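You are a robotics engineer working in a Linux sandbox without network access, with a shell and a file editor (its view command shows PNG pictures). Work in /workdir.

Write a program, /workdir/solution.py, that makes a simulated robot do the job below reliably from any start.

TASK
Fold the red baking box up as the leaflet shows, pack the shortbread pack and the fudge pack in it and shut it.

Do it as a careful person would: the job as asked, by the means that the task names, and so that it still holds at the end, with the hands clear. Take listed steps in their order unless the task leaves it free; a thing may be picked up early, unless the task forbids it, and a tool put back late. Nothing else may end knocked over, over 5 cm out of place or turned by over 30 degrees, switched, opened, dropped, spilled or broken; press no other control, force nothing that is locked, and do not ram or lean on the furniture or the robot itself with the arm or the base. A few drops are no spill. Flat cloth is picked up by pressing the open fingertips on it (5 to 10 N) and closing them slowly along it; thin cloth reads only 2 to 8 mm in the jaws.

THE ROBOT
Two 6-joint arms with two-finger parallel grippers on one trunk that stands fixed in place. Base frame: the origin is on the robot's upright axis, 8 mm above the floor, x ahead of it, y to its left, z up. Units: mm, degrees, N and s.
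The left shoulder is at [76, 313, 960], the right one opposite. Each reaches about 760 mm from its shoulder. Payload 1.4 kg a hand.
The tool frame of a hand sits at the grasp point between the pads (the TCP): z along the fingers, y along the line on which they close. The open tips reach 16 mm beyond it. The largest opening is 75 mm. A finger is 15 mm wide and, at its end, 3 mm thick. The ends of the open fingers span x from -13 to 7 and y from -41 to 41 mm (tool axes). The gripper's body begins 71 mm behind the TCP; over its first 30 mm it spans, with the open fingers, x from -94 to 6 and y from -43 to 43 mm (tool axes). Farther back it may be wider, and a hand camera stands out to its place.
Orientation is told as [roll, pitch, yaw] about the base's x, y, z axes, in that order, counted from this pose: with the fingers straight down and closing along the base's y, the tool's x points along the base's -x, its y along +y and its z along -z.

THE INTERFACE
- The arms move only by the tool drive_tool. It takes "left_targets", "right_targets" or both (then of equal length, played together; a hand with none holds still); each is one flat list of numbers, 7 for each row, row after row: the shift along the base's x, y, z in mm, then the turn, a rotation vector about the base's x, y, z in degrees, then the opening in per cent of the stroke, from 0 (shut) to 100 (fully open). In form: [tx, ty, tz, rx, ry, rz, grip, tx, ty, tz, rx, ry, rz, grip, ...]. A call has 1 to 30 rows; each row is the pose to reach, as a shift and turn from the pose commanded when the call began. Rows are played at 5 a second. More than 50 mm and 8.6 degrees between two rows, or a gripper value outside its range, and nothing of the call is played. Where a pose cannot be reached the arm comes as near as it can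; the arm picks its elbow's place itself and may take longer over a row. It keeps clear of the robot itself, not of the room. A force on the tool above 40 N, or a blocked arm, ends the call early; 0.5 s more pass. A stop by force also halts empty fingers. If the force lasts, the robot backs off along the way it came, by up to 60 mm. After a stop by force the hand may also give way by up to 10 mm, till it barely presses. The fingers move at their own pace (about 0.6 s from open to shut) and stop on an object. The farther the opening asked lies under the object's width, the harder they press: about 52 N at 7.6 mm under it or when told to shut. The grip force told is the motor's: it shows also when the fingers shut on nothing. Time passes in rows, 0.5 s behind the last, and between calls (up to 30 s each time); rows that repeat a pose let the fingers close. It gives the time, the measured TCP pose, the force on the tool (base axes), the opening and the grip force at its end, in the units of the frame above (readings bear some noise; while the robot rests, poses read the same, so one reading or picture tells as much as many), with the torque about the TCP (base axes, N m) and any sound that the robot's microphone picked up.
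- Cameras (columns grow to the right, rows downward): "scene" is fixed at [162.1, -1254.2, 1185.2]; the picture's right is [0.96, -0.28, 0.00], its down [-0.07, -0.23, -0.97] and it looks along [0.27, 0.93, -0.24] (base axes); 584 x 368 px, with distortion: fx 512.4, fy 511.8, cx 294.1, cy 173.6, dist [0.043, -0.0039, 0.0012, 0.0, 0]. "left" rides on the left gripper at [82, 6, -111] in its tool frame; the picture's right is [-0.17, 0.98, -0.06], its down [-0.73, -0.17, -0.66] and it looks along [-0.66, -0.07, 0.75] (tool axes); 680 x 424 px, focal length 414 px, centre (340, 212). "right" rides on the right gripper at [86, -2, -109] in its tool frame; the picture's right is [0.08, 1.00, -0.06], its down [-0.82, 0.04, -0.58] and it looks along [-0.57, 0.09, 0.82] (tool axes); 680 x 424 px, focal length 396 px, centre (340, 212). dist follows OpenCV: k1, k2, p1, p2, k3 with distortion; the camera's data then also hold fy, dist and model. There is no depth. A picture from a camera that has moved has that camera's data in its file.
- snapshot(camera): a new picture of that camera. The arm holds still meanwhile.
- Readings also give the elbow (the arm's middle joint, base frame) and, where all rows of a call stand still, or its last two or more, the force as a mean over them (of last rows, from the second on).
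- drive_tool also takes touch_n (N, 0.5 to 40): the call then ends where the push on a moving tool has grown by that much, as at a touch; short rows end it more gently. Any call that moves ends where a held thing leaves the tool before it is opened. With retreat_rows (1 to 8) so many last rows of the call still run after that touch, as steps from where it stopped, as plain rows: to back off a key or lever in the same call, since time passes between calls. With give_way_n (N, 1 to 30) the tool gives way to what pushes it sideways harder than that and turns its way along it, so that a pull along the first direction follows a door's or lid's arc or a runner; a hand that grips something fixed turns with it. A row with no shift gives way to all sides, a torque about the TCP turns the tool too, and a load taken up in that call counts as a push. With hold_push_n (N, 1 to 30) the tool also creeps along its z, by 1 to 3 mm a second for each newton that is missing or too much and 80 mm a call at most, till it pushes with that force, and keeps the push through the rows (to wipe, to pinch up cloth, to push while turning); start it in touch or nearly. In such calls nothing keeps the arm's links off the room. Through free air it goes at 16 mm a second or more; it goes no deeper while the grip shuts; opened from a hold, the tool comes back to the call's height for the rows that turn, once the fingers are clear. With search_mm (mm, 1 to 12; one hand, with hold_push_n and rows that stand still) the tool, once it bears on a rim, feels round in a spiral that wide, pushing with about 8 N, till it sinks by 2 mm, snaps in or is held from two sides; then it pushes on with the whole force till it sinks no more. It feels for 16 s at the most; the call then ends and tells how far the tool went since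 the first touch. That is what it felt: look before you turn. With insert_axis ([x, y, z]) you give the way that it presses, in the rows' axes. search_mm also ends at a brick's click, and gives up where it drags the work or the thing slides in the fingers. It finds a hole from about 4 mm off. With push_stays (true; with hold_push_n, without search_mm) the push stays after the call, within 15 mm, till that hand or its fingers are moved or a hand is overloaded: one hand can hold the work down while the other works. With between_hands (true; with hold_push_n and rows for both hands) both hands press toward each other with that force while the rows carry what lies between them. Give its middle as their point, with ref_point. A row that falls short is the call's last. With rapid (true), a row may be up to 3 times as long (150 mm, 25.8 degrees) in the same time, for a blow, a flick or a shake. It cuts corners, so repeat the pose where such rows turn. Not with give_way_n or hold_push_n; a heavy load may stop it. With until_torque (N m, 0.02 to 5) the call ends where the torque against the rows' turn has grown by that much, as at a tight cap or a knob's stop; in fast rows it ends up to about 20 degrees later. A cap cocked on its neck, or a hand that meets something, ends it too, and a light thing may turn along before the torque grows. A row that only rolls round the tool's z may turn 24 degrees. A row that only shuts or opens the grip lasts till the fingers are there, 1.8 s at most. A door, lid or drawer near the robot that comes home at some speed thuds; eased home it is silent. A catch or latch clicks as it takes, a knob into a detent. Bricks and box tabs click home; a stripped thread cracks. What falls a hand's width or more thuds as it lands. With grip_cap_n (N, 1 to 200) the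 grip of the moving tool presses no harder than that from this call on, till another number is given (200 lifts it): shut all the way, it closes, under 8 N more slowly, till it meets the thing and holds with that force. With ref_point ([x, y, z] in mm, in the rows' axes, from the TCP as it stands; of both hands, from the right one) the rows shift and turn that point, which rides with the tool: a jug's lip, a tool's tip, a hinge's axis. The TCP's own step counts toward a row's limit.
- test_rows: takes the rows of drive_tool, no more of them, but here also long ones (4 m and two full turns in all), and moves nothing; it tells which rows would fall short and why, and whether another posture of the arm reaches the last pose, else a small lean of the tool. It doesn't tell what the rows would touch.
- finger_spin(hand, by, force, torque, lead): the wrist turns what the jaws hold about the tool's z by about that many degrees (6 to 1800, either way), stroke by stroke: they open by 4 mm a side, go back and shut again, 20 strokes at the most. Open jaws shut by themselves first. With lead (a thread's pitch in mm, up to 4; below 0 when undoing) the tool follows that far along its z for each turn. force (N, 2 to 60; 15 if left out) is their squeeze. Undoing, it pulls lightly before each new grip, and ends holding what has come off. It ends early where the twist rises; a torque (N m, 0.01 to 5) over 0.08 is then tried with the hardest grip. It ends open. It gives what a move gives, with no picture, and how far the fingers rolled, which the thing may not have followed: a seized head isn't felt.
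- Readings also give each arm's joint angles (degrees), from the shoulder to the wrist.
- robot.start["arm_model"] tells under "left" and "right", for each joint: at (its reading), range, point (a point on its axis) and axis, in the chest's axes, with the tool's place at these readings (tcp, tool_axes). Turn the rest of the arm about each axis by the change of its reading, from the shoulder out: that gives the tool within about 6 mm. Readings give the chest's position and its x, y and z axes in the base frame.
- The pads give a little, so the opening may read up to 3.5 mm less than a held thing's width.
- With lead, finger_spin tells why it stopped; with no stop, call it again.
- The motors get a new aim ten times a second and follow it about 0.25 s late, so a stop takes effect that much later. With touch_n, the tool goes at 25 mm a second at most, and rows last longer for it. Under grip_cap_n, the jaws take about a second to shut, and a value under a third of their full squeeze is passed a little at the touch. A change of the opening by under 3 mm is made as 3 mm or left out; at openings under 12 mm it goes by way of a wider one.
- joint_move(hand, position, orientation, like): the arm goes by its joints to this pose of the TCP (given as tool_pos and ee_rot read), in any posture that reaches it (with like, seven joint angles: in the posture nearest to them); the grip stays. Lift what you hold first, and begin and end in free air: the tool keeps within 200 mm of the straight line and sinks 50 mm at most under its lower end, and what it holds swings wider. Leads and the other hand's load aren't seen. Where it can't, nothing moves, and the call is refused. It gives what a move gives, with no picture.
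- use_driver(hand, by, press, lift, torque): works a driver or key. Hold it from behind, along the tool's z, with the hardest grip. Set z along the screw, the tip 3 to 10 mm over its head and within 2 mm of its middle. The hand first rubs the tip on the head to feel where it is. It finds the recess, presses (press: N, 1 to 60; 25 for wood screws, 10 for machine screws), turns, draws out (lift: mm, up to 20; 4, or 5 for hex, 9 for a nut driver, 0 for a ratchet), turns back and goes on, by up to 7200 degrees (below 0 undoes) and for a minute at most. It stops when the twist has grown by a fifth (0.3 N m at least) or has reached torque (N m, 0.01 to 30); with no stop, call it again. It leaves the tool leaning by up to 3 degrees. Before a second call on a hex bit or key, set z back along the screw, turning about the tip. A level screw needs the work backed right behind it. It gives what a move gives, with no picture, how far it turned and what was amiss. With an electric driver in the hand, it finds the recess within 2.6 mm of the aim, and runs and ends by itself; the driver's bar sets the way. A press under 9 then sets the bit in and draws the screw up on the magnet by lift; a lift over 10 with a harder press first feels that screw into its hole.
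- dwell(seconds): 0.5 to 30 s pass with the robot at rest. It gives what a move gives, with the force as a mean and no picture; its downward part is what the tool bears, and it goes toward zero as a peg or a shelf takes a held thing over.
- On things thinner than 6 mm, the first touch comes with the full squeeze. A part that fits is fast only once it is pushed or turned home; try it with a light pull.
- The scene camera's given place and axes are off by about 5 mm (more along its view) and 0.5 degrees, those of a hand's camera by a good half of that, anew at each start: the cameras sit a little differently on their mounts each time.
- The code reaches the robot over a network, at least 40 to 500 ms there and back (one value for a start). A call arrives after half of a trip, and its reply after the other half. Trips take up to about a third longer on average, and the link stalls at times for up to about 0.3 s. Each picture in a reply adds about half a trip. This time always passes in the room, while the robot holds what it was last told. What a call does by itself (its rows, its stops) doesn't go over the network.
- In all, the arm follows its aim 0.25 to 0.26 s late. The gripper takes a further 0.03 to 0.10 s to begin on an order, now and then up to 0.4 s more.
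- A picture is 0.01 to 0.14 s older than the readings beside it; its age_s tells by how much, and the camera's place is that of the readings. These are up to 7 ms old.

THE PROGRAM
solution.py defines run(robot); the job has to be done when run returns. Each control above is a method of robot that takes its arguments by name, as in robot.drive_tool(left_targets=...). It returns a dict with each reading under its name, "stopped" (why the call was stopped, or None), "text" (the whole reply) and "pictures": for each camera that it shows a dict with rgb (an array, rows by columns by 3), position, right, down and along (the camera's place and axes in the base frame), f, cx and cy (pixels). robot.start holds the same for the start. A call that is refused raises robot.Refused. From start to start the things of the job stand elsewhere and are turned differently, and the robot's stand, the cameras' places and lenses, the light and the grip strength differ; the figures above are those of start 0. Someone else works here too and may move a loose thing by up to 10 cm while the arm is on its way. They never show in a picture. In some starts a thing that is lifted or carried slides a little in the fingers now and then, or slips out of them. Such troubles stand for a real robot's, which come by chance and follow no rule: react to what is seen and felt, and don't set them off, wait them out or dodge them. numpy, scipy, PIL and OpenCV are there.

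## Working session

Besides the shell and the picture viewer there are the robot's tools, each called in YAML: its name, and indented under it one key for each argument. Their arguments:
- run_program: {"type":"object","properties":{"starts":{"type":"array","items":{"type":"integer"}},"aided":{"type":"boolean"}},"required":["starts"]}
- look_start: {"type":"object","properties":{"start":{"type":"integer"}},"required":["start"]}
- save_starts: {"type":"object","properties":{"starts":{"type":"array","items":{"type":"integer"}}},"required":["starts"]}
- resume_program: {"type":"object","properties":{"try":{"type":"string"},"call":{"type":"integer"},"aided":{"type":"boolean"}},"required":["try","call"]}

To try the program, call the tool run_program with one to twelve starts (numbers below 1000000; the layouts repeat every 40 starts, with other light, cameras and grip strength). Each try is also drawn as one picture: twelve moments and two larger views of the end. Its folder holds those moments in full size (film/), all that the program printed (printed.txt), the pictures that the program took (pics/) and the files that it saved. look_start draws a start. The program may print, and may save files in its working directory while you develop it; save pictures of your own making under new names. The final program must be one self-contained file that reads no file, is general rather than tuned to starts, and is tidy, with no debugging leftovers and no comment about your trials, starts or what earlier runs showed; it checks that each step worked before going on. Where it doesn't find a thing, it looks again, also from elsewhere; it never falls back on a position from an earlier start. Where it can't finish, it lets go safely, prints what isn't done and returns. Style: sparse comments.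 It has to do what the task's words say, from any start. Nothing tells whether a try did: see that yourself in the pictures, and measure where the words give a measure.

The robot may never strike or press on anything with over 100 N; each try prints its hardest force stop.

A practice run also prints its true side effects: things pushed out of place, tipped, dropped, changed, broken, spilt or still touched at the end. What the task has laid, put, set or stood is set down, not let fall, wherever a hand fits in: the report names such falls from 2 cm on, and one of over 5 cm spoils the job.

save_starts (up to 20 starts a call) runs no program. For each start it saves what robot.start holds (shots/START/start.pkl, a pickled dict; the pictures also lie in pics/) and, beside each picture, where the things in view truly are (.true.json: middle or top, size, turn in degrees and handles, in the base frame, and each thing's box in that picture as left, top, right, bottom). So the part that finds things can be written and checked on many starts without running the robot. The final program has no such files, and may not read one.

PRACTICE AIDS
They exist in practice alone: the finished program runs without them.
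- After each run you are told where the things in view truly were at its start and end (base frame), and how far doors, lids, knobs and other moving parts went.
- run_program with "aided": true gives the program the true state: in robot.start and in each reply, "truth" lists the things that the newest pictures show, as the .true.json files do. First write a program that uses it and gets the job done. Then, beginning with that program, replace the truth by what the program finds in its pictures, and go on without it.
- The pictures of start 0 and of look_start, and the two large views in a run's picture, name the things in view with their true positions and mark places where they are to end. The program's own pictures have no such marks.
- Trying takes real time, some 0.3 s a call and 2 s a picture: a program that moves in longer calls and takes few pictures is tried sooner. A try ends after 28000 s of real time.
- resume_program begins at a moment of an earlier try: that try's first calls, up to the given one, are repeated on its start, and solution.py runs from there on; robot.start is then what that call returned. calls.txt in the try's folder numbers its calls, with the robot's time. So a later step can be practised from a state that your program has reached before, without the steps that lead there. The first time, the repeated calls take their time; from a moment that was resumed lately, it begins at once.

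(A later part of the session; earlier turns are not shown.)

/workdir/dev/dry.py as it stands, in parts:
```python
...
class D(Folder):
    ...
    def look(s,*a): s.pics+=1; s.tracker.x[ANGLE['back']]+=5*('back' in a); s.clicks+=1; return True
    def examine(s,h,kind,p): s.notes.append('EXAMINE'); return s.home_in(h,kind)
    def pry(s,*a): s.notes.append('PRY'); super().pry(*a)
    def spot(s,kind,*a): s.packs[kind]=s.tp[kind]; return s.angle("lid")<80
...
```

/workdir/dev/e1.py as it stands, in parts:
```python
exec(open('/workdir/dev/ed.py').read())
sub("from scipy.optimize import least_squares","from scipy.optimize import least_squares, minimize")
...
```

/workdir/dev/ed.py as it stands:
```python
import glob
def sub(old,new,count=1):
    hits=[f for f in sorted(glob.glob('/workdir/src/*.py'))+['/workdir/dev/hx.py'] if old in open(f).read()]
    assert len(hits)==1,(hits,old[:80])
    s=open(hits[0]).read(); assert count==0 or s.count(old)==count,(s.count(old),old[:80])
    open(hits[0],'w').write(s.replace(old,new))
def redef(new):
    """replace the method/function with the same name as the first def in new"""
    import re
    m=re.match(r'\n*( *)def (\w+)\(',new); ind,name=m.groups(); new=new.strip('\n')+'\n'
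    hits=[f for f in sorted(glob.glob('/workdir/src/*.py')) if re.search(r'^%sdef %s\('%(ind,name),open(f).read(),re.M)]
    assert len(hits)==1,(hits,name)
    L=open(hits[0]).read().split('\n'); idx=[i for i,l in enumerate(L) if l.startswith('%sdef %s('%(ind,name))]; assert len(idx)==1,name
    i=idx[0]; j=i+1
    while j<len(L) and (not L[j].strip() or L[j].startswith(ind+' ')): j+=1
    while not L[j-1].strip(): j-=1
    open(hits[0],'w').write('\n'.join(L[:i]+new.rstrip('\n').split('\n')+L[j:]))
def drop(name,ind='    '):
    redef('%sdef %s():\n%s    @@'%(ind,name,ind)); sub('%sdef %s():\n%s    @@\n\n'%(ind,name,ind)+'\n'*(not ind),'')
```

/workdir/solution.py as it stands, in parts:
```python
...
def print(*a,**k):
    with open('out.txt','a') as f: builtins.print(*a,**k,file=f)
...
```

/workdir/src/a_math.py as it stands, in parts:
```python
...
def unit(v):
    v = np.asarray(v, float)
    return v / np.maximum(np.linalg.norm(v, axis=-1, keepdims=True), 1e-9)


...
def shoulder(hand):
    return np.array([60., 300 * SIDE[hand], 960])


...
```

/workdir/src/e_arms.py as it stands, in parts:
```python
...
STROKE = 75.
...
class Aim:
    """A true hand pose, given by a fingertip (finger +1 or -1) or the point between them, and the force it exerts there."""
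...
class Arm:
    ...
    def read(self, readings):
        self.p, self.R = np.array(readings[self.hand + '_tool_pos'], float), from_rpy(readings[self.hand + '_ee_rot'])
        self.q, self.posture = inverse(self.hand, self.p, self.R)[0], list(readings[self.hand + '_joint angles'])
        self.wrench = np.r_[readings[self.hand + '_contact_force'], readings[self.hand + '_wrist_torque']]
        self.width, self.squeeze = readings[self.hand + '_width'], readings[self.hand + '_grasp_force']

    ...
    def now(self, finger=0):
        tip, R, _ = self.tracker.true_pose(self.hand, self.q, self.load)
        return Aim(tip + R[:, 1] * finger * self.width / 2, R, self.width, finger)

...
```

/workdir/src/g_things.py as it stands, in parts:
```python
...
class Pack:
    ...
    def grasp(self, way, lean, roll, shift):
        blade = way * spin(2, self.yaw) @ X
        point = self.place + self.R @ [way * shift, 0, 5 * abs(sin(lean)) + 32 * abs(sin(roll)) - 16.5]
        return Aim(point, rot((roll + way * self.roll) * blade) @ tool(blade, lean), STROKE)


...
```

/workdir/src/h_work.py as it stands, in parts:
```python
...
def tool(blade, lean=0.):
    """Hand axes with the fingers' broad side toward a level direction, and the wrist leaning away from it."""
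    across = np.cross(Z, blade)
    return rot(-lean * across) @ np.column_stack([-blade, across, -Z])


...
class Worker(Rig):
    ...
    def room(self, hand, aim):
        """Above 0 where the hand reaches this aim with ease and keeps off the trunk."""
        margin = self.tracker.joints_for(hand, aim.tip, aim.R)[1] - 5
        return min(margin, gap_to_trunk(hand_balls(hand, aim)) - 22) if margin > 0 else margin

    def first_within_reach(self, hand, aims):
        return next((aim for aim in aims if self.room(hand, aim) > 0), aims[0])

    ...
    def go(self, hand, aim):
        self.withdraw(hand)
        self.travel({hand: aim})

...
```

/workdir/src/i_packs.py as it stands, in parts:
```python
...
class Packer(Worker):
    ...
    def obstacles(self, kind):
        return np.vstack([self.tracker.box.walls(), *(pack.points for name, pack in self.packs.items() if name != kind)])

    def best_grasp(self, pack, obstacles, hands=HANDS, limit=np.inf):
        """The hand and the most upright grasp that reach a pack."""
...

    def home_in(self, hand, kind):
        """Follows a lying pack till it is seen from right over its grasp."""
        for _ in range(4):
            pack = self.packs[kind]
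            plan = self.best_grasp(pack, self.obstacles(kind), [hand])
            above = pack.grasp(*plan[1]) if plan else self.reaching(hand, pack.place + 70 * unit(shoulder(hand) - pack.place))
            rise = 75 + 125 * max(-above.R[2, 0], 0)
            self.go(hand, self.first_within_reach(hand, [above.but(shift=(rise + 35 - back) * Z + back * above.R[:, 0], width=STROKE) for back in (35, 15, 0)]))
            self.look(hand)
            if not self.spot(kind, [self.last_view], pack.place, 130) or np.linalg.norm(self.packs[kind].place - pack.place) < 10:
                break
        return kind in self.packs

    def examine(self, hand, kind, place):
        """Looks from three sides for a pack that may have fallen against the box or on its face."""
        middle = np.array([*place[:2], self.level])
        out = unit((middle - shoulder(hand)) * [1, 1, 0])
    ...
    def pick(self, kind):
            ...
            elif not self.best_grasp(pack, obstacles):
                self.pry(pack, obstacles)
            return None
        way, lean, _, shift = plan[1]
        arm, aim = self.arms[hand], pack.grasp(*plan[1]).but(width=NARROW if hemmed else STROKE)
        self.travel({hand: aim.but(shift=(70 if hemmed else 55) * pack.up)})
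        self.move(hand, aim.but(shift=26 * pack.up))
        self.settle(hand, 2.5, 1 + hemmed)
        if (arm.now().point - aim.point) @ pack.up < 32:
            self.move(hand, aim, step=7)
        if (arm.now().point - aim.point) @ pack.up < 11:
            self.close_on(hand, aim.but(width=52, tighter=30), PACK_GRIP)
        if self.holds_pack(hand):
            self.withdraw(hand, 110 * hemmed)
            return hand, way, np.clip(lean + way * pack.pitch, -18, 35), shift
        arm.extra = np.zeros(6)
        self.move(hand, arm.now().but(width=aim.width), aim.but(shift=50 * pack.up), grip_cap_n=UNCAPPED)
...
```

View /workdir/dev/a.png

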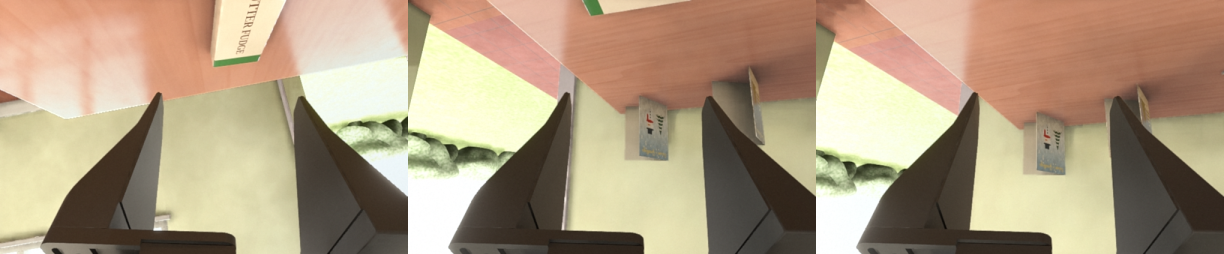

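```bash
cd /workdir && export OMP_NUM_THREADS=1 && python3 - <<'E'
exec(open('dev/ed.py').read())
redef('''
    def home_in(self, hand, kind):
        """Follows a lying pack till it is seen from near its grasp."""
        for _ in range(4):
            pack = self.packs[kind]
            axes = [tool(unit((pack.place - shoulder(hand)) * [1, 1, 0]), 12)]
            if plan := self.best_grasp(pack, self.obstacles(kind), [hand]):
                way, lean, _, _ = plan[1]
                axes.insert(0, pack.grasp(way, min(lean, 12), 0, 0).R)
            aims = [Aim(pack.place + far * R @ [.6, 0, -1], R, STROKE) for R in axes for far in (60, 80, 120, 160, 200)]
            self.go(hand, self.first_within_reach(hand, [aim for aim in aims if aim.point[2] > self.level + 76]))
            self.look(hand)
            if not self.spot(kind, [self.last_view], pack.place, 130) or np.linalg.norm(self.packs[kind].place - pack.place) < 10:
                break
        return kind in self.packs
''')
sub("        if (arm.now().point - aim.point) @ pack.up < 32:","        if not hemmed or (arm.now().point - aim.point) @ pack.up < 32:")
s=open('dev/dry.py').read()
s=s.replace("    def pry(s,*a)","""    def first_within_reach(s,h,aims): a=super().first_within_reach(h,aims); i=aims.index(a); s.notes+=['L%d'%i]*(i>0)+['NOREACH']*int(s.room(h,a)<=0); return a
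    def pry(s,*a)""")
open('dev/dry.py','w').write(s)
E
python3 dev/dry.py arr "range(40)" | sed 's/slide\[[^]]*\]//' | grep -E "L[0-9]|NOREACH|FAIL|EXAM|PRY|^[a-z]" | cut -c1-200
```

```text
0 L5 f(r,35,-15) >(605 -280)  s(l,0,0) >(580 200) f(r,20,0) > L5 s(l,0,0) >
1  L5 f(l,35,0) >(620 240) s(r,20,0) > f(l,20,0) >
3 s(l,0,0) >(420 400)  f(r,0,0) >(580 -200) s(l,0,0) > L5 f(r,0,0) >
4  s(l,0,0) >(580 200) L1 f(r,28,0) > L5 s(l,0,0) >
8 s(l,0,0) >(400 440)  s(l,0,0) > L4 f(r,20,0) >
10  L2 f(r,28,0) > s(l,10,0) >
12  s(r,0,0) > L4 f(l,28,0) >
13 s(l,0,0) >(580 200)  f(r,0,0) >(420 -400) f(r,0,0) > L5 s(l,0,0) >
14  L2 draw fNone L2 L5 f(r,0,0) >(460 -400) f(r,0,0) > L2 s(l,28,0) >
17 s(r,0,0) >(580 -360) f(l,0,0) >(500 440)  L5 s(r,0,0) > f(l,0,0) >
20 f(l,20,0) >(580 300)  s(r,0,0) >(420 -400) s(r,0,0) > L5 f(l,0,0) >
21 s(l,0,0) >(580 200)  f(r,0,0) > L5 s(l,0,0) >
24  L1 draw sNone L1 L5 s(r,0,0) >(420 -400) s(r,0,0) > f(l,20,0) >
28 s(l,0,0) >(580 240)  f(r,0,0) >(420 -400) f(r,0,0) > L5 s(l,0,0) >
29 f(r,0,0) >(340 -420)  f(r,0,0) > L6 s(l,35,0) >
31  f(l,0,0) >(580 200) s(r,0,0) > L5 f(l,0,0) >
32  NOREACH f(r,35,-15) >(605 -220) f(r,20,0) > s(l,0,0) >
34 s(l,0,0) >(540 440)  L6 f(r,35,0) >(640 -200) f(r,28,0) > s(l,0,0) >
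35 L5 s(l,0,0) >(380 500) f(r,0,0) >(580 -200)  L5 f(r,0,0) > s(l,0,0) >
37 f(r,20,0) >(280 -580)  NOREACH draw sNone NOREACH L5 s(l,28,0) >(640 200) s(l,28,0) > f(r,0,0) >
rest:78 j3 0:-3 3:-2 31:-2 
rest:78 order 0:-3 3:-4 4:-3 17:-3 31:-4 
rest:79 j4 0:1 3:-4 4:-4 31:-4 
attempt:349 j4 2:-4 7:-3 19:-4 20:-6 21:-4 28:-3 34:-3 
attempt:349 order 2:-4 7:-3 13:-3 16:-3 19:-4 20:-6 21:-4 28:-4 +2
set_down:251 j3 3:-2 16:-5 19:-2 21:-2 31:-2 
set_down:251 order 3:-3 16:-3 19:-3 20:-4 21:-3 31:-3 
rest:78 j4 3:-3 4:-3 17:-3 31:-4 
rest:79 order 3:-4 4:-4 31:-4 
slide:295 trunk 4:34 25:22 26:32 27:32 28:46 
slide:296 trunk 4:32 25:20 26:30 27:29 28:44 39:51 
slide:303 trunk 4:35 25:34 26:51 27:36 
set_down:251 j4 4:2 20:-3 
attempt:350 j4 7:3 13:2 20:-6 21:-4 28:3 34:1 35:3 
look_round:86 j4 9:3 
attempt:349 j3 13:-3 16:-7 19:-2 21:-2 35:-2 
carry:242 j3 16:-2 19:-7 
carry:242 order 16:-3 19:-3 
attempt:350 j3 16:-2 19:-2 
attempt:350 order 16:-3 19:-3 20:-6 21:-4 
home_in:174 trunk 25:37 27:35 
pick:218 trunk 25:44 27:41 
pick:219 trunk 25:52 27:41 
pick:222 trunk 25:51 27:40 
close_on:177 trunk 25:51 27:40 
carry:240 trunk 25:51 27:40 
carry:242 trunk 27:47 
home_in:174 j3 32:-27 37:-31 
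home_in:174 order 32:-3 37:-3 
pick:218 j3 32:-24 
pick:218 order 32:-3 
draw_near:148 j3 37:-30 
draw_near:148 order 37:-3 
```

```bash
cd /workdir && export OMP_NUM_THREADS=1 && python3 - <<'E'
exec(open('dev/ed.py').read())
sub("axes = [tool(unit((pack.place - shoulder(hand)) * [1, 1, 0]), 12)]","axes = [tool(unit((pack.place - shoulder(hand)) * [1, 1, 0]), lean) for lean in (12, 22)]")
sub("for far in (60, 80, 120, 160, 200)]","for far in range(60, 300, 20)]")
E
python3 dev/dry.py arr "[0,1,14,24,29,32,34,37]" | sed 's/slide\[[^]]*\]//' | grep -E "L[0-9]|NOREACH|FAIL|EXAM|PRY|^home|^pick|^draw" | cut -c1-200; cat src/a_math.py src/d_track.py; sed -n '1,/^class View/p' src/c_camera.py
```

```text
0 L13 f(r,35,-15) >(605 -280)  s(l,0,0) >(580 200) f(r,20,0) > L12 s(l,0,0) >
1  L13 f(l,35,0) >(620 240) s(r,20,0) > f(l,20,0) >
14  L4 draw fNone L4 L12 f(r,0,0) >(460 -400) f(r,0,0) > L3 s(l,28,0) >
24  L1 draw sNone L1 L12 s(r,0,0) >(420 -400) s(r,0,0) > f(l,20,0) >
29 f(r,0,0) >(340 -420)  f(r,0,0) > L14 s(l,35,0) >
32  L18 f(r,35,-15) >(605 -220) f(r,20,0) > s(l,0,0) >
34 s(l,0,0) >(540 440)  L14 f(r,35,0) >(640 -200) f(r,28,0) > s(l,0,0) >
37 f(r,20,0) >(280 -580)  L12 draw sNone L12 L12 s(l,28,0) >(640 200) s(l,28,0) > f(r,0,0) >
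from contextlib import suppress

import cv2
import numpy as np
from scipy import ndimage
from scipy.optimize import least_squares, minimize
from scipy.spatial.transform import Rotation

HANDS = ('left', 'right')
SIDE = {'left': 1, 'right': -1}
OTHER = {'left': 'right', 'right': 'left'}
X, Y, Z = np.eye(3)
DOWN = np.diag([-1., 1., -1.])


# ---------------------------------------------------------------- geometry

def unit(v):
    v = np.asarray(v, float)
    return v / np.maximum(np.linalg.norm(v, axis=-1, keepdims=True), 1e-9)


def rot(v):
    return Rotation.from_rotvec(np.asarray(v, float), degrees=True).as_matrix()


def rotvec(R):
    return Rotation.from_matrix(R).as_rotvec(degrees=True)


def sin(a):
    return np.sin(np.radians(a))


def cos(a):
    return np.cos(np.radians(a))


def atan2(y, x):
    return np.degrees(np.arctan2(y, x))


def wrap(a):
    return (a + 180) % 360 - 180


def spin(axis, a):
    i, j = (axis + 1) % 3, (axis + 2) % 3
    R = np.eye(3)
    R[i, i] = R[j, j] = cos(a)
    R[j, i] = sin(a)
    R[i, j] = -R[j, i]
    return R


def from_rpy(rpy):
    return Rotation.from_euler('xyz', rpy, degrees=True).as_matrix() @ DOWN


def to_rpy(R):
    return Rotation.from_matrix(R @ DOWN).as_euler('xyz', degrees=True)


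# ---------------------------------------------------------------- arm kinematics

LOW = np.array([-148., -88, 16, -88, 2, -118])
HIGH = np.array([148., 118, 175, 88, 178, 118])


def shoulder(hand):
    return np.array([60., 300 * SIDE[hand], 960])


def forward(hand, q):
    """Tool position and axes, then the axis and a point of every joint."""
    s = SIDE[hand]
    p, R, axes, points = shoulder(hand), np.eye(3), [], []
    for link, axis, angle in (((0, 0, 0), 2, -s * q[0]), ((20, 0, 0), 1, q[1]), ((0, 0, 264), 1, q[2] - 90),
                              ((245, 0, 60), 1, q[3] - 90), ((0, 0, -74), 0, s * (q[4] - 90)), ((0, 0, 0), 2, s * q[5])):
        p = p + R @ link
        axes.append(R[:, axis])
        points.append(p)
        R = R @ spin(axis, angle)
    R = R @ DOWN
    return p + R @ [44, 0, 166.3], R, np.array(axes) * [[-s], [1], [1], [1], [s], [s]], np.array(points)


def inverse(hand, p, R):
    """Joint angles for tool poses, and their margin to the limits (below 0: out of reach)."""
    s = SIDE[hand]
    t, x = R[..., 2], R[..., 0]
    w = p - 166.3 * t - 44 * x - shoulder(hand)
    az = atan2(w[..., 1], w[..., 0])
    (tu, tn), (xu, xn) = ((v[..., 0] * cos(az) + v[..., 1] * sin(az), v[..., 1] * cos(az) - v[..., 0] * sin(az)) for v in (t, x))
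    pitch, lean = atan2(tu, t[..., 2]) % 360, atan2(tn, np.hypot(tu, t[..., 2]))
    r, z = np.hypot(w[..., 0], w[..., 1]) - 74 * sin(pitch) - 20, w[..., 2] - 74 * cos(pitch)
    span = np.hypot(r, z)
    bend = np.degrees(np.arccos(np.clip((span ** 2 - 264 ** 2 - 252.24 ** 2) / (2 * 264 * 252.24), -1, 1)))
    q2, q3 = atan2(r, z) - atan2(252.24 * sin(bend), 264 + 252.24 * cos(bend)), bend + 13.76
    roll = atan2((xu * sin(pitch) + x[..., 2] * cos(pitch)) * sin(lean) - xn * cos(lean), xu * cos(pitch) - x[..., 2] * sin(pitch))
    q = np.stack([-s * az, q2, q3, pitch - q2 - q3, 90 + s * lean, s * roll], -1)
    return q, np.minimum(np.minimum(q - LOW, HIGH - q).min(-1), (516.2 - span) / 2)


# ---------------------------------------------------------------- what is where

TIP = np.array([.6, 0, 16])
PLACE, TILT, YAW = np.arange(3), np.arange(3, 5), 5
ANGLE = {name: 6 + i for i, name in enumerate(CREASES)}
ERRORS = {'scene': np.arange(20, 26), 'left': np.arange(26, 53), 'right': np.arange(53, 80)}
# Of an arm: joint offsets, bending per N m, turn and shift of its foot, turn of its camera, the local rest.
ARM_MEAN = np.r_[np.zeros(6), .03, .03, .05, .55, .85, .5, 0, -.8, 0, np.zeros(12)]
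ARM_SPREAD = np.r_[.8, 1, .8, 3.5, 2, 2.5, .01, .03, .04, .3, .4, .3, .3, .4, .3, 12, 5, 3, .35, .35, .35, .15, .15, .15, .8, .8, .8]


def weight_torques(hand, q):
    _, R, axes, at = forward(hand, q)
    masses = ((1, 1.3, (at[1] + at[2]) / 2), (2, .9, (at[2] + at[3]) / 2), (3, .45, at[4] + axes[4] * 50 * SIDE[hand]),
              (4, .35, at[4] + R[:, 2] * 10), (5, .75, at[4] + R[:, 2] * 75))
    return np.array([sum(np.cross(c - at[j], -.00981 * m * Z) @ axes[j] for link, m, c in masses if link >= j) for j in range(6)])


def twist(axes, points, pivot):
    """Turn and shift at the pivot for a degree about each axis."""
    return np.vstack([axes.T, np.radians(np.cross(axes, pivot - points)).T])


class Tracker:
    """A Kalman filter over the box's pose, its creases and the errors of the arms and cameras."""

    def __init__(self):
        self.x = np.r_[np.zeros(26), ARM_MEAN, ARM_MEAN]
        self.P = np.diag(np.r_[20, 20, 12, .1, .1, 4, np.full(14, .3), .5, .5, .5, 6, 6, 6, ARM_SPREAD, ARM_SPREAD] ** 2)
        self.posture = {}

    @property
    def box(self):
        return Box(self.x[PLACE], rot([*self.x[TILT], 0]) @ spin(2, self.x[YAW]), {name: self.x[i] for name, i in ANGLE.items()})

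    def doubt(self, index):
        return np.sqrt(self.P[index, index])

    def expect(self, name, angle, spread):
        i = ANGLE[name]
        self.P[i] = self.P[:, i] = 0
        self.x[i], self.P[i, i] = angle, spread ** 2

    def unsettle(self, shift, turn, creases=0.):
        for i, spread in ((0, shift), (1, shift), (YAW, turn), *((i, creases * (abs(self.x[i]) > 5) + .1) for i in ANGLE.values())):
            self.P[i, i] += spread ** 2

    def true_pose(self, hand, q, load=0.):
        """Where the point between the fingertips truly is at these readings, and how that depends on the arm's errors."""
        e, foot = self.x[ERRORS[hand]], shoulder(hand)
        torque = weight_torques(hand, q) + load
        p, R, axes, points = forward(hand, q + e[:6] + e[6:12] * torque)
        tip = p + R @ TIP
        joints = twist(axes, points, tip)
        slope = np.hstack([joints, joints * torque, twist(np.eye(3), foot, tip), np.eye(6)[:, 3:], twist(R.T, tip, tip), np.eye(6)])
        return rot(e[12:15]) @ (tip - foot) + foot + e[15:18] + e[24:], rot(e[12:15] + e[21:24]) @ R, slope

    def joints_for(self, hand, tip, R):
        """The readings at which the unloaded hand truly has this pose, and their margin."""
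        e, foot = self.x[ERRORS[hand]], shoulder(hand)
        R = rot(-e[12:15] - e[21:24]) @ R
        q, margin = inverse(hand, rot(-e[12:15]) @ (tip - foot - e[15:18] - e[24:]) + foot - R @ TIP, R)
        read = q - e[:6]
        read = read - e[6:12] * weight_torques(hand, read)
        return read, min(np.minimum(read - LOW, HIGH - read).min(), margin if q[2] < LOW[2] else np.inf)

    def camera(self, view):
        if view.name == 'scene':
            error = self.x[ERRORS['scene']]
            return view.cam.corrected(error, view.cam.eye), view.cam.eye, np.eye(6)
        p, R, _, _ = forward(view.name, view.q)
        tip, true_R, slope = self.true_pose(view.name, view.q, view.load)
        turn = rotvec(true_R @ rot(self.x[ERRORS[view.name]][18:21]) @ R.T)
        return view.cam.corrected(np.r_[turn, tip - p - R @ TIP], p + R @ TIP), tip, slope

    def moved(self, hand, q):
        """The local part of an arm's error fades as the arm leaves the posture in which it was seen."""
        keep = np.exp(-np.linalg.norm(q - self.posture.get(hand, q)) / 40)
        local = ERRORS[hand][21:]
        self.x[local] *= keep
        self.P[local] *= keep
        self.P[:, local] *= keep
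        self.P[local, local] += (1.02 - keep ** 2) * ARM_SPREAD[21:] ** 2
        self.posture[hand] = q

    def touch(self, hand, q, load, point, height):
        """Takes in that this point of the hand lies at a height above the base."""
        box, (tip, _, slope) = self.box, self.true_pose(hand, q, load)
        row = np.zeros(len(self.x))
        row[ERRORS[hand]] = np.r_[np.radians(np.cross(point - tip, Z)), Z] @ slope
        row[:6] = -np.r_[Z, np.radians(np.cross(point - box.origin, Z))]
        miss, spread = height - (point - box.origin) @ box.R[:, 2], row @ self.P @ row + .5
        if miss ** 2 < 12 * spread + 4:
            gain = self.P @ row / spread
            self.x, self.P = self.x + gain * miss, self.P - np.outer(gain, gain) * spread

    def edge_equations(self, view, reach, guess=None):
        """How the edges in the view move with the state, and how far off they are found, or lie on a guessed box."""
        box = self.box
        cam, pivot, slope = self.camera(view)
        index, points, uv, n = view.rims(cam, guess or box)
        pull = np.stack([((cam.project(points + e) - uv) * n).sum(1) * 10 for e in .1 * np.eye(3)], 1)
        A = np.zeros((len(index), len(self.x)))
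        A[:, :6] = np.hstack([pull, np.radians(np.cross(points - (guess or box).origin, pull))])
        A[:, ERRORS[view.name]] = -np.hstack([np.radians(np.cross(points - pivot, pull)), pull]) @ slope
        if guess:
            return A, A[:, :6] @ [*(guess.origin - box.origin), 0, 0, wrap(guess.yaw - box.yaw)], np.ones(len(index), bool)
        for k, name in enumerate(CREASES):
            middle, _, axis = box.crease(name)
            A[:, ANGLE[name]] = HANGS[EDGE_PANEL[index], k] * np.radians(np.cross(points - middle, pull) @ axis)
        return (A, *view.search(uv, n, reach))

    def fit(self, view, guess=None):
        """Fits the box's edges to a picture; gives how many were found, how many were expected, and the surprise."""
        prior, trust = self.x.copy(), np.linalg.inv(self.P)
        for reach in (20, 28, 20) * bool(guess) + (14, 10, 7, 5, 4, 3, 3):
            A, miss, found = self.edge_equations(view, reach / (2 if view.name == 'scene' and reach > 6 else 1), guess)
            scale = max(.6, reach / 5)
            weight = found / (1 + (not guess) * (miss / scale) ** 2) / (2.5 * scale) ** 2
            information = trust + A.T @ (A * weight[:, None])
            self.x, guess = self.x + np.linalg.solve(information, A.T @ (weight * miss) + trust @ (prior - self.x)), None
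        self.P = np.linalg.inv(information)
        return (found & (abs(miss) < 1.5)).sum(), len(miss), (self.x - prior) @ trust @ (self.x - prior)

    def match(self, views, reach, turns, inertia=0.):
        """The box at the place within reach, and the turn, at which it covers the most red and the least else."""
        box, step, half = self.box, 4., 420
        shifts = level_grid(0, reach, step)
        score = -inertia * np.hypot(np.linalg.norm(shifts, axis=2), 3 * turns[:, None, None])
        for view in views:
            cam = self.camera(view)[0]
            red = np.prod(cam.top_view(view.card, level_grid(box.origin, half + reach, step)), 0)
            score += [correlate(red, box.placed(*box.origin[:2], box.yaw + turn).shadow(cam.eye, half, step)) for turn in turns]
        k, i, j = np.unravel_index(score.argmax(), score.shape)
        return box.placed(*(box.origin + shifts[i, j])[:2], box.yaw + turns[k])

    def follow(self, view):
        """Takes in a picture, in which the box may have moved; gives the count of its edges found, 0 if it does not fit."""
        x, P = self.x, self.P
        guess = self.match([view], 128, np.arange(-24, 25, 3), .5)
        best = (0, 0, x, P)
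        for start, slack in ((None, 0), (guess, 0), (guess, 1)):
            self.x, self.P = x.copy(), P.copy()
            self.unsettle(40 * slack, 8 * slack)
            found, expected, surprise = self.fit(view, start)
            merit = found - .3 * (expected - found) - surprise / 2 - 15 * slack
            if found > max(20, .5 * expected) and merit > best[0]:
                best = (merit, found, self.x, self.P)
        _, found, self.x, self.P = best
        return found

    def gauge(self, view, name, angles):
        """The one of these angles of a crease at which its panels fit the picture best."""
        box, cam = self.box, self.camera(view)[0]
        own = HANGS[EDGE_PANEL, CREASES.index(name)] & EDGE_CUT
        red = np.prod(cam.top_view(view.card, level_grid(box.origin, 420, 3.)), 0)

        def score(folds):
            trial = box.folded(folds)
            _, _, uv, n, ok = view.open_edges(cam, trial)
            return view.steps(uv[ok & own], n[ok & own]).sum() + (red * trial.shadow(cam.eye, 420, 3.)).sum() / 25
        splayed = {ear: 0 for ear in CREASES if PANELS[ear][0] == name and box.angle[ear] < -10}
        return max(({**ears, name: angle} for angle in angles for ears in [{}] + [splayed] * bool(splayed)), key=score)[name]


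# ---------------------------------------------------------------- cameras

class Camera:
    def __init__(self, pic, eye=None, axes=None):
        self.pic = pic
        self.eye = np.array(pic['position'], float) if eye is None else eye
        self.axes = np.column_stack([pic['right'], pic['down'], pic['along']]) if axes is None else axes
        self.focal = np.array([pic['f'], pic.get('fy') or pic['f']])
        self.centre = np.array([pic['cx'], pic['cy']])
        self.size = np.array(pic['rgb'].shape[1::-1])

    def corrected(self, error, pivot):
        R = rot(error[:3])
        return Camera(self.pic, R @ (self.eye - pivot) + pivot + error[3:], R @ self.axes)

    def distort(self, xy):
        if self.pic.get('dist') is None:
            return xy
        k1, k2, p1, p2, k3 = self.pic['dist']
        x, y = xy[..., 0], xy[..., 1]
        r = np.minimum(x * x + y * y, 1.2)
        return np.stack([x * k + 2 * p1 * x * y + p2 * (r + 2 * x * x), y * k + p1 * (r + 2 * y * y) + 2 * p2 * x * y], -1)

    def depth(self, points):
        return (points - self.eye) @ self.axes[:, 2]

    def project(self, points):
        d = (points - self.eye) @ self.axes
        return self.distort(d[..., :2] / np.maximum(d[..., 2:], 1.)) * self.focal + self.centre

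    def sees(self, points, border=4):
        uv = self.project(points)
        return (self.depth(points) > 40) & (uv > border).all(-1) & (uv < self.size - 1 - border).all(-1)

    def normals(self, points, along, outward):
        """Pixels of points on lines, and the lines' normals in the picture."""
        uv = self.project(points)
        n = unit((self.project(points + along) - uv)[:, ::-1] * [1, -1])
        return uv, n * np.where(((self.project(points + outward) - uv) * n).sum(1) < 0, -1, 1)[:, None]

    def top_view(self, image, grid):
        """The image's values at a grid of points, and where it shows them at a useful angle."""
        uv = self.project(grid).astype(np.float32)
        return cv2.remap(image, uv, None, cv2.INTER_LINEAR), self.sees(grid) & (unit(self.eye - grid)[..., 2] > .2)


def level_grid(middle, half, step):
    x, y = (np.arange(-round(h / step), round(h / step) + 1) * step for h in np.broadcast_to(half, 2))
    return np.stack(np.broadcast_arrays(x[:, None], y, 0.), -1) + middle


def correlate(image, template):
    return cv2.matchTemplate(np.float32(image), np.float32(template), cv2.TM_CCORR)


def sample(image, uv, order=1):
    return ndimage.map_coordinates(image, [uv[..., 1], uv[..., 0]], order=order, mode='nearest')


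def peaks(response, weight=1.):
    """For each row the place of its best peak, between samples, and its height."""
    k = (response * weight)[:, 1:-1].argmax(1) + 1
    a, b, c = (response[np.arange(len(k)), k + d] for d in (-1, 0, 1))
    return k + np.clip(.5 * (a - c) / np.minimum(a - 2 * b + c, -1e-9), -1, 1), b


FINGER_END = np.array([[-19.1, 0, 0], [-4.8, 0, 16], [6.1, 0, 15.7], [6.1, 2.7, 15.7], [6.1, 7.6, -12]])


def mount_error(pic, p, R, width):
    """Shift (tool axes) of a hand camera from its given place, told by where it sees the fingertips."""
    cam = Camera(pic)
    red = cv2.GaussianBlur(pic['rgb'][..., 0].astype(np.float32), (0, 0), .8)
    gy, gx = np.gradient(np.sqrt(red))
    shifts = np.mgrid[-35:36, -35:36].reshape(2, -1, 1).transpose(1, 2, 0)
    found = []
    for s in (1, -1):
        corners = (FINGER_END + [0, width / 2, 0]) * [1, s, 1] @ R.T + p
        marks = [(a + (b - a) * f, unit(b - a)) for a, b, n, inset in zip(corners, corners[1:], (10, 10, 4, 20), (.15, .15, .35, .15))
                 for f in np.linspace(inset, 1 - inset, n)]
        points, along = map(np.array, zip(*marks))
        uv = cam.project(points)
        n = unit((cam.project(points + along) - uv)[:, ::-1] * [s, -s])
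        contrast = sample(gx, uv + shifts, 0) * n[:, 0] + sample(gy, uv + shifts, 0) * n[:, 1]
        uv = uv + shifts[np.tanh(2 * contrast).sum(1).argmax()]
        profile = sample(red, uv[:, None] + n[:, None] * np.arange(-3, 3.1, .5)[:, None], 3)
        found.append((points, uv + n * (peaks(np.gradient(profile, axis=1))[0] / 2 - 3)[:, None], n))
    points, seen, n = map(np.vstack, zip(*found))
    fit = least_squares(lambda d: np.r_[2 * ((cam.project(points - R @ d) - seen) * n).sum(1), d / 3], np.zeros(3), loss='soft_l1')
    return fit.x, np.percentile(abs(fit.fun), 75) / 2


class View:
```

```bash
cd /workdir && cat src/*.py > solution.py && python3 - <<'E'
import ast,re,collections
s=open('solution.py').read(); t=ast.parse(s)
words=collections.Counter(re.findall(r'[A-Za-z_]\w*',s))
names=set()
for n in ast.walk(t):
    if isinstance(n,(ast.FunctionDef,ast.ClassDef)): names.add(n.name)
    if isinstance(n,ast.Name) and isinstance(n.ctx,ast.Store): names.add(n.id)
    if isinstance(n,ast.Attribute) and isinstance(n.ctx,ast.Store): names.add(n.attr)
loads={n.id for n in ast.walk(t) if isinstance(n,ast.Name) and isinstance(n.ctx,ast.Load)}; attrs={n.attr for n in ast.walk(t) if isinstance(n,ast.Attribute) and isinstance(n.ctx,ast.Load)}
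print('unused',[n for n in names if n not in loads|attrs])
for c in ast.walk(t):
    if isinstance(c,ast.ClassDef):
        print(c.name,[f.name for f in c.body if isinstance(f,ast.FunctionDef) and f.name not in attrs and not f.name.startswith('__')],end=' ')
print()
for f in ast.walk(t):
    if isinstance(f,ast.FunctionDef):
        L={n.id for n in ast.walk(f) if isinstance(n,ast.Name) and isinstance(n.ctx,ast.Load)}
        S={n.id for n in ast.walk(f) if isinstance(n,ast.Name) and isinstance(n.ctx,ast.Store)}|{a.arg for a in f.args.args}
        u=S-L-{'_','self'}
        if u: print(f.name,u)
print(len(s.splitlines()),collections.Counter(len(l)//10*10 for l in s.splitlines() if len(l)>=120))
E
cat dev/lf.py | head -20; ls shots | wc -l
```

```text
unused ['run', '_', '__call__']
Box [] Camera [] View [] Tracker ['doubt'] Unfinished [] Blocked [] Aim [] Arm [] Rig [] Pack [] Table [] Plane [] Worker [] Packer [] Folder [] 
1893 Counter({130: 48, 120: 46, 150: 14, 140: 9, 160: 1})
exec(open('/workdir/dev/env.py').read())
import glob
ims=[]
for d in sorted(glob.glob('/workdir/runs/07[89]*')):
    best=(0,None)
    for e in runlog(d.split('/')[-1]):
        t=e['truth'].get('leaflet')
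        if not t or e['name']=='scene': continue
        p=dict(e['pic']); p['rgb']=np.zeros((424,680,3),np.uint8); cam=Camera(p); R=spin(2,t['yaw']); s=np.array(t['size'])
        C=np.array([t['centre']+R@[a*s[0]*.56,0,b*s[2]*.58] for a,b in((-1,1),(1,1),(1,-1),(-1,-1))])
        if ((C-cam.eye)@p['along']).min()<50: continue
        uv=cam.project(C)
        ins=((uv>-10)&(uv<[690,434])).all()
        ar=abs(cv2.contourArea(uv.astype(np.float32)))*ins
        if ar>best[0]: best=(ar,e,uv)
    if best[0]:
        _,e,uv=best; im=cv2.imdecode(e['pic']['rgb'],1)[:,:,::-1]
        ims.append(cv2.warpPerspective(im,cv2.getPerspectiveTransform(uv.astype(np.float32),np.float32([[0,0],[400,0],[400,300],[0,300]])),(400,300)))
print(len(ims),s); sheet(ims[:9],3)
40
```

View /workdir/runs/093_start99/film.png

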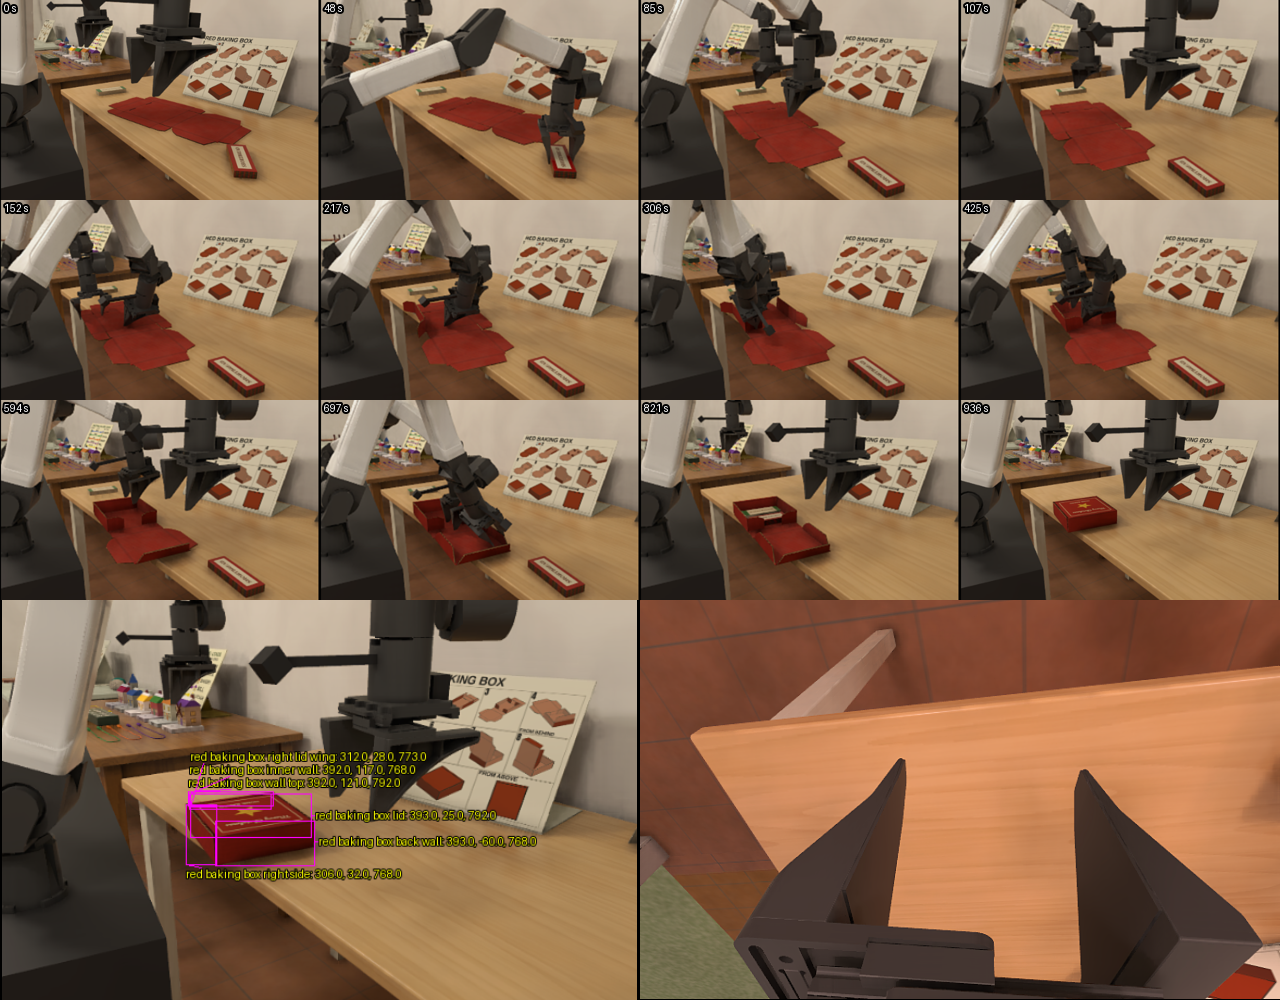

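```bash
cd /workdir && wc -l src/*.py solution.py && cat dev/ed.py && grep -n "doubt" src/*.py && grep -n "mount_error" src/*.py dev/*.py && awk 'length>=140 {print FILENAME": "FNR": "length}' src/*.py
```

```text
   102 src/a_math.py
   140 src/b_box.py
   144 src/c_camera.py
   165 src/d_track.py
   212 src/e_arms.py
    30 src/f_room.py
   146 src/g_things.py
   145 src/h_work.py
   395 src/i_packs.py
   414 src/j_fold.py
  1893 solution.py
  3786 total
import glob
def sub(old,new,count=1):
    hits=[f for f in sorted(glob.glob('/workdir/src/*.py'))+['/workdir/dev/hx.py'] if old in open(f).read()]
    assert len(hits)==1,(hits,old[:80])
    s=open(hits[0]).read(); assert count==0 or s.count(old)==count,(s.count(old),old[:80])
    open(hits[0],'w').write(s.replace(old,new))
def redef(new):
    """replace the method/function with the same name as the first def in new"""
    import re
    m=re.match(r'\n*( *)def (\w+)\(',new); ind,name=m.groups(); new=new.strip('\n')+'\n'
    hits=[f for f in sorted(glob.glob('/workdir/src/*.py')) if re.search(r'^%sdef %s\('%(ind,name),open(f).read(),re.M)]
    assert len(hits)==1,(hits,name)
    L=open(hits[0]).read().split('\n'); idx=[i for i,l in enumerate(L) if l.startswith('%sdef %s('%(ind,name))]; assert len(idx)==1,name
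    i=idx[0]; j=i+1
    while j<len(L) and (not L[j].strip() or L[j].startswith(ind+' ')): j+=1
    while not L[j-1].strip(): j-=1
    open(hits[0],'w').write('\n'.join(L[:i]+new.rstrip('\n').split('\n')+L[j:]))
def drop(name,ind='    '):
    redef('%sdef %s():\n%s    @@'%(ind,name,ind)); sub('%sdef %s():\n%s    @@\n\n'%(ind,name,ind)+'\n'*(not ind),'')
src/d_track.py:38:    def doubt(self, index):
src/e_arms.py:73:        doubt = STIFFNESS * FRICTION
src/e_arms.py:74:        return np.linalg.lstsq(self.levers(self.q, self.now(finger)) / doubt[:, None], -self.load / doubt, rcond=None)[0]
src/c_camera.py:73:def mount_error(pic, p, R, width):
src/i_packs.py:75:            self.mount[hand] = mount_error(pictures[hand], arm.p, arm.R, arm.width)[0]
dev/ba.py:11:  sh={h:mount_error(st['pictures'][h],np.array(st[h+'_tool_pos']),from_rpy(st[h+'_ee_rot']),75)[0] for h in HANDS}
dev/dry.py:50:    G=globals(); G['find_blank']=lambda *a:True; Table.find_edge=lambda *a:edge or E[s]; Table.looks_bare=lambda *a:True; Table.__init__=lambda t,tr,v:TI(t,tr,[]); G['mount_error']=lambda *a:(np.zeros(3),0)
dev/hx_old.py:34:        for h in HANDS: s.mount[h]=mount_error(st['pictures'][h],s.arms[h].p,s.arms[h].R,s.arms[h].width)[0]
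src/b_box.py: 15: 150
src/b_box.py: 22: 152
src/b_box.py: 23: 144
src/b_box.py: 24: 155
src/e_arms.py: 35: 144
src/e_arms.py: 204: 151
src/f_room.py: 9: 148
src/g_things.py: 52: 146
src/g_things.py: 65: 157
src/g_things.py: 101: 153
src/i_packs.py: 10: 142
src/i_packs.py: 24: 145
src/i_packs.py: 136: 147
src/i_packs.py: 189: 162
src/i_packs.py: 279: 151
src/i_packs.py: 302: 150
src/i_packs.py: 318: 156
src/i_packs.py: 319: 156
src/i_packs.py: 321: 143
src/j_fold.py: 95: 153
src/j_fold.py: 150: 142
src/j_fold.py: 178: 156
src/j_fold.py: 313: 157
src/j_fold.py: 339: 150
```

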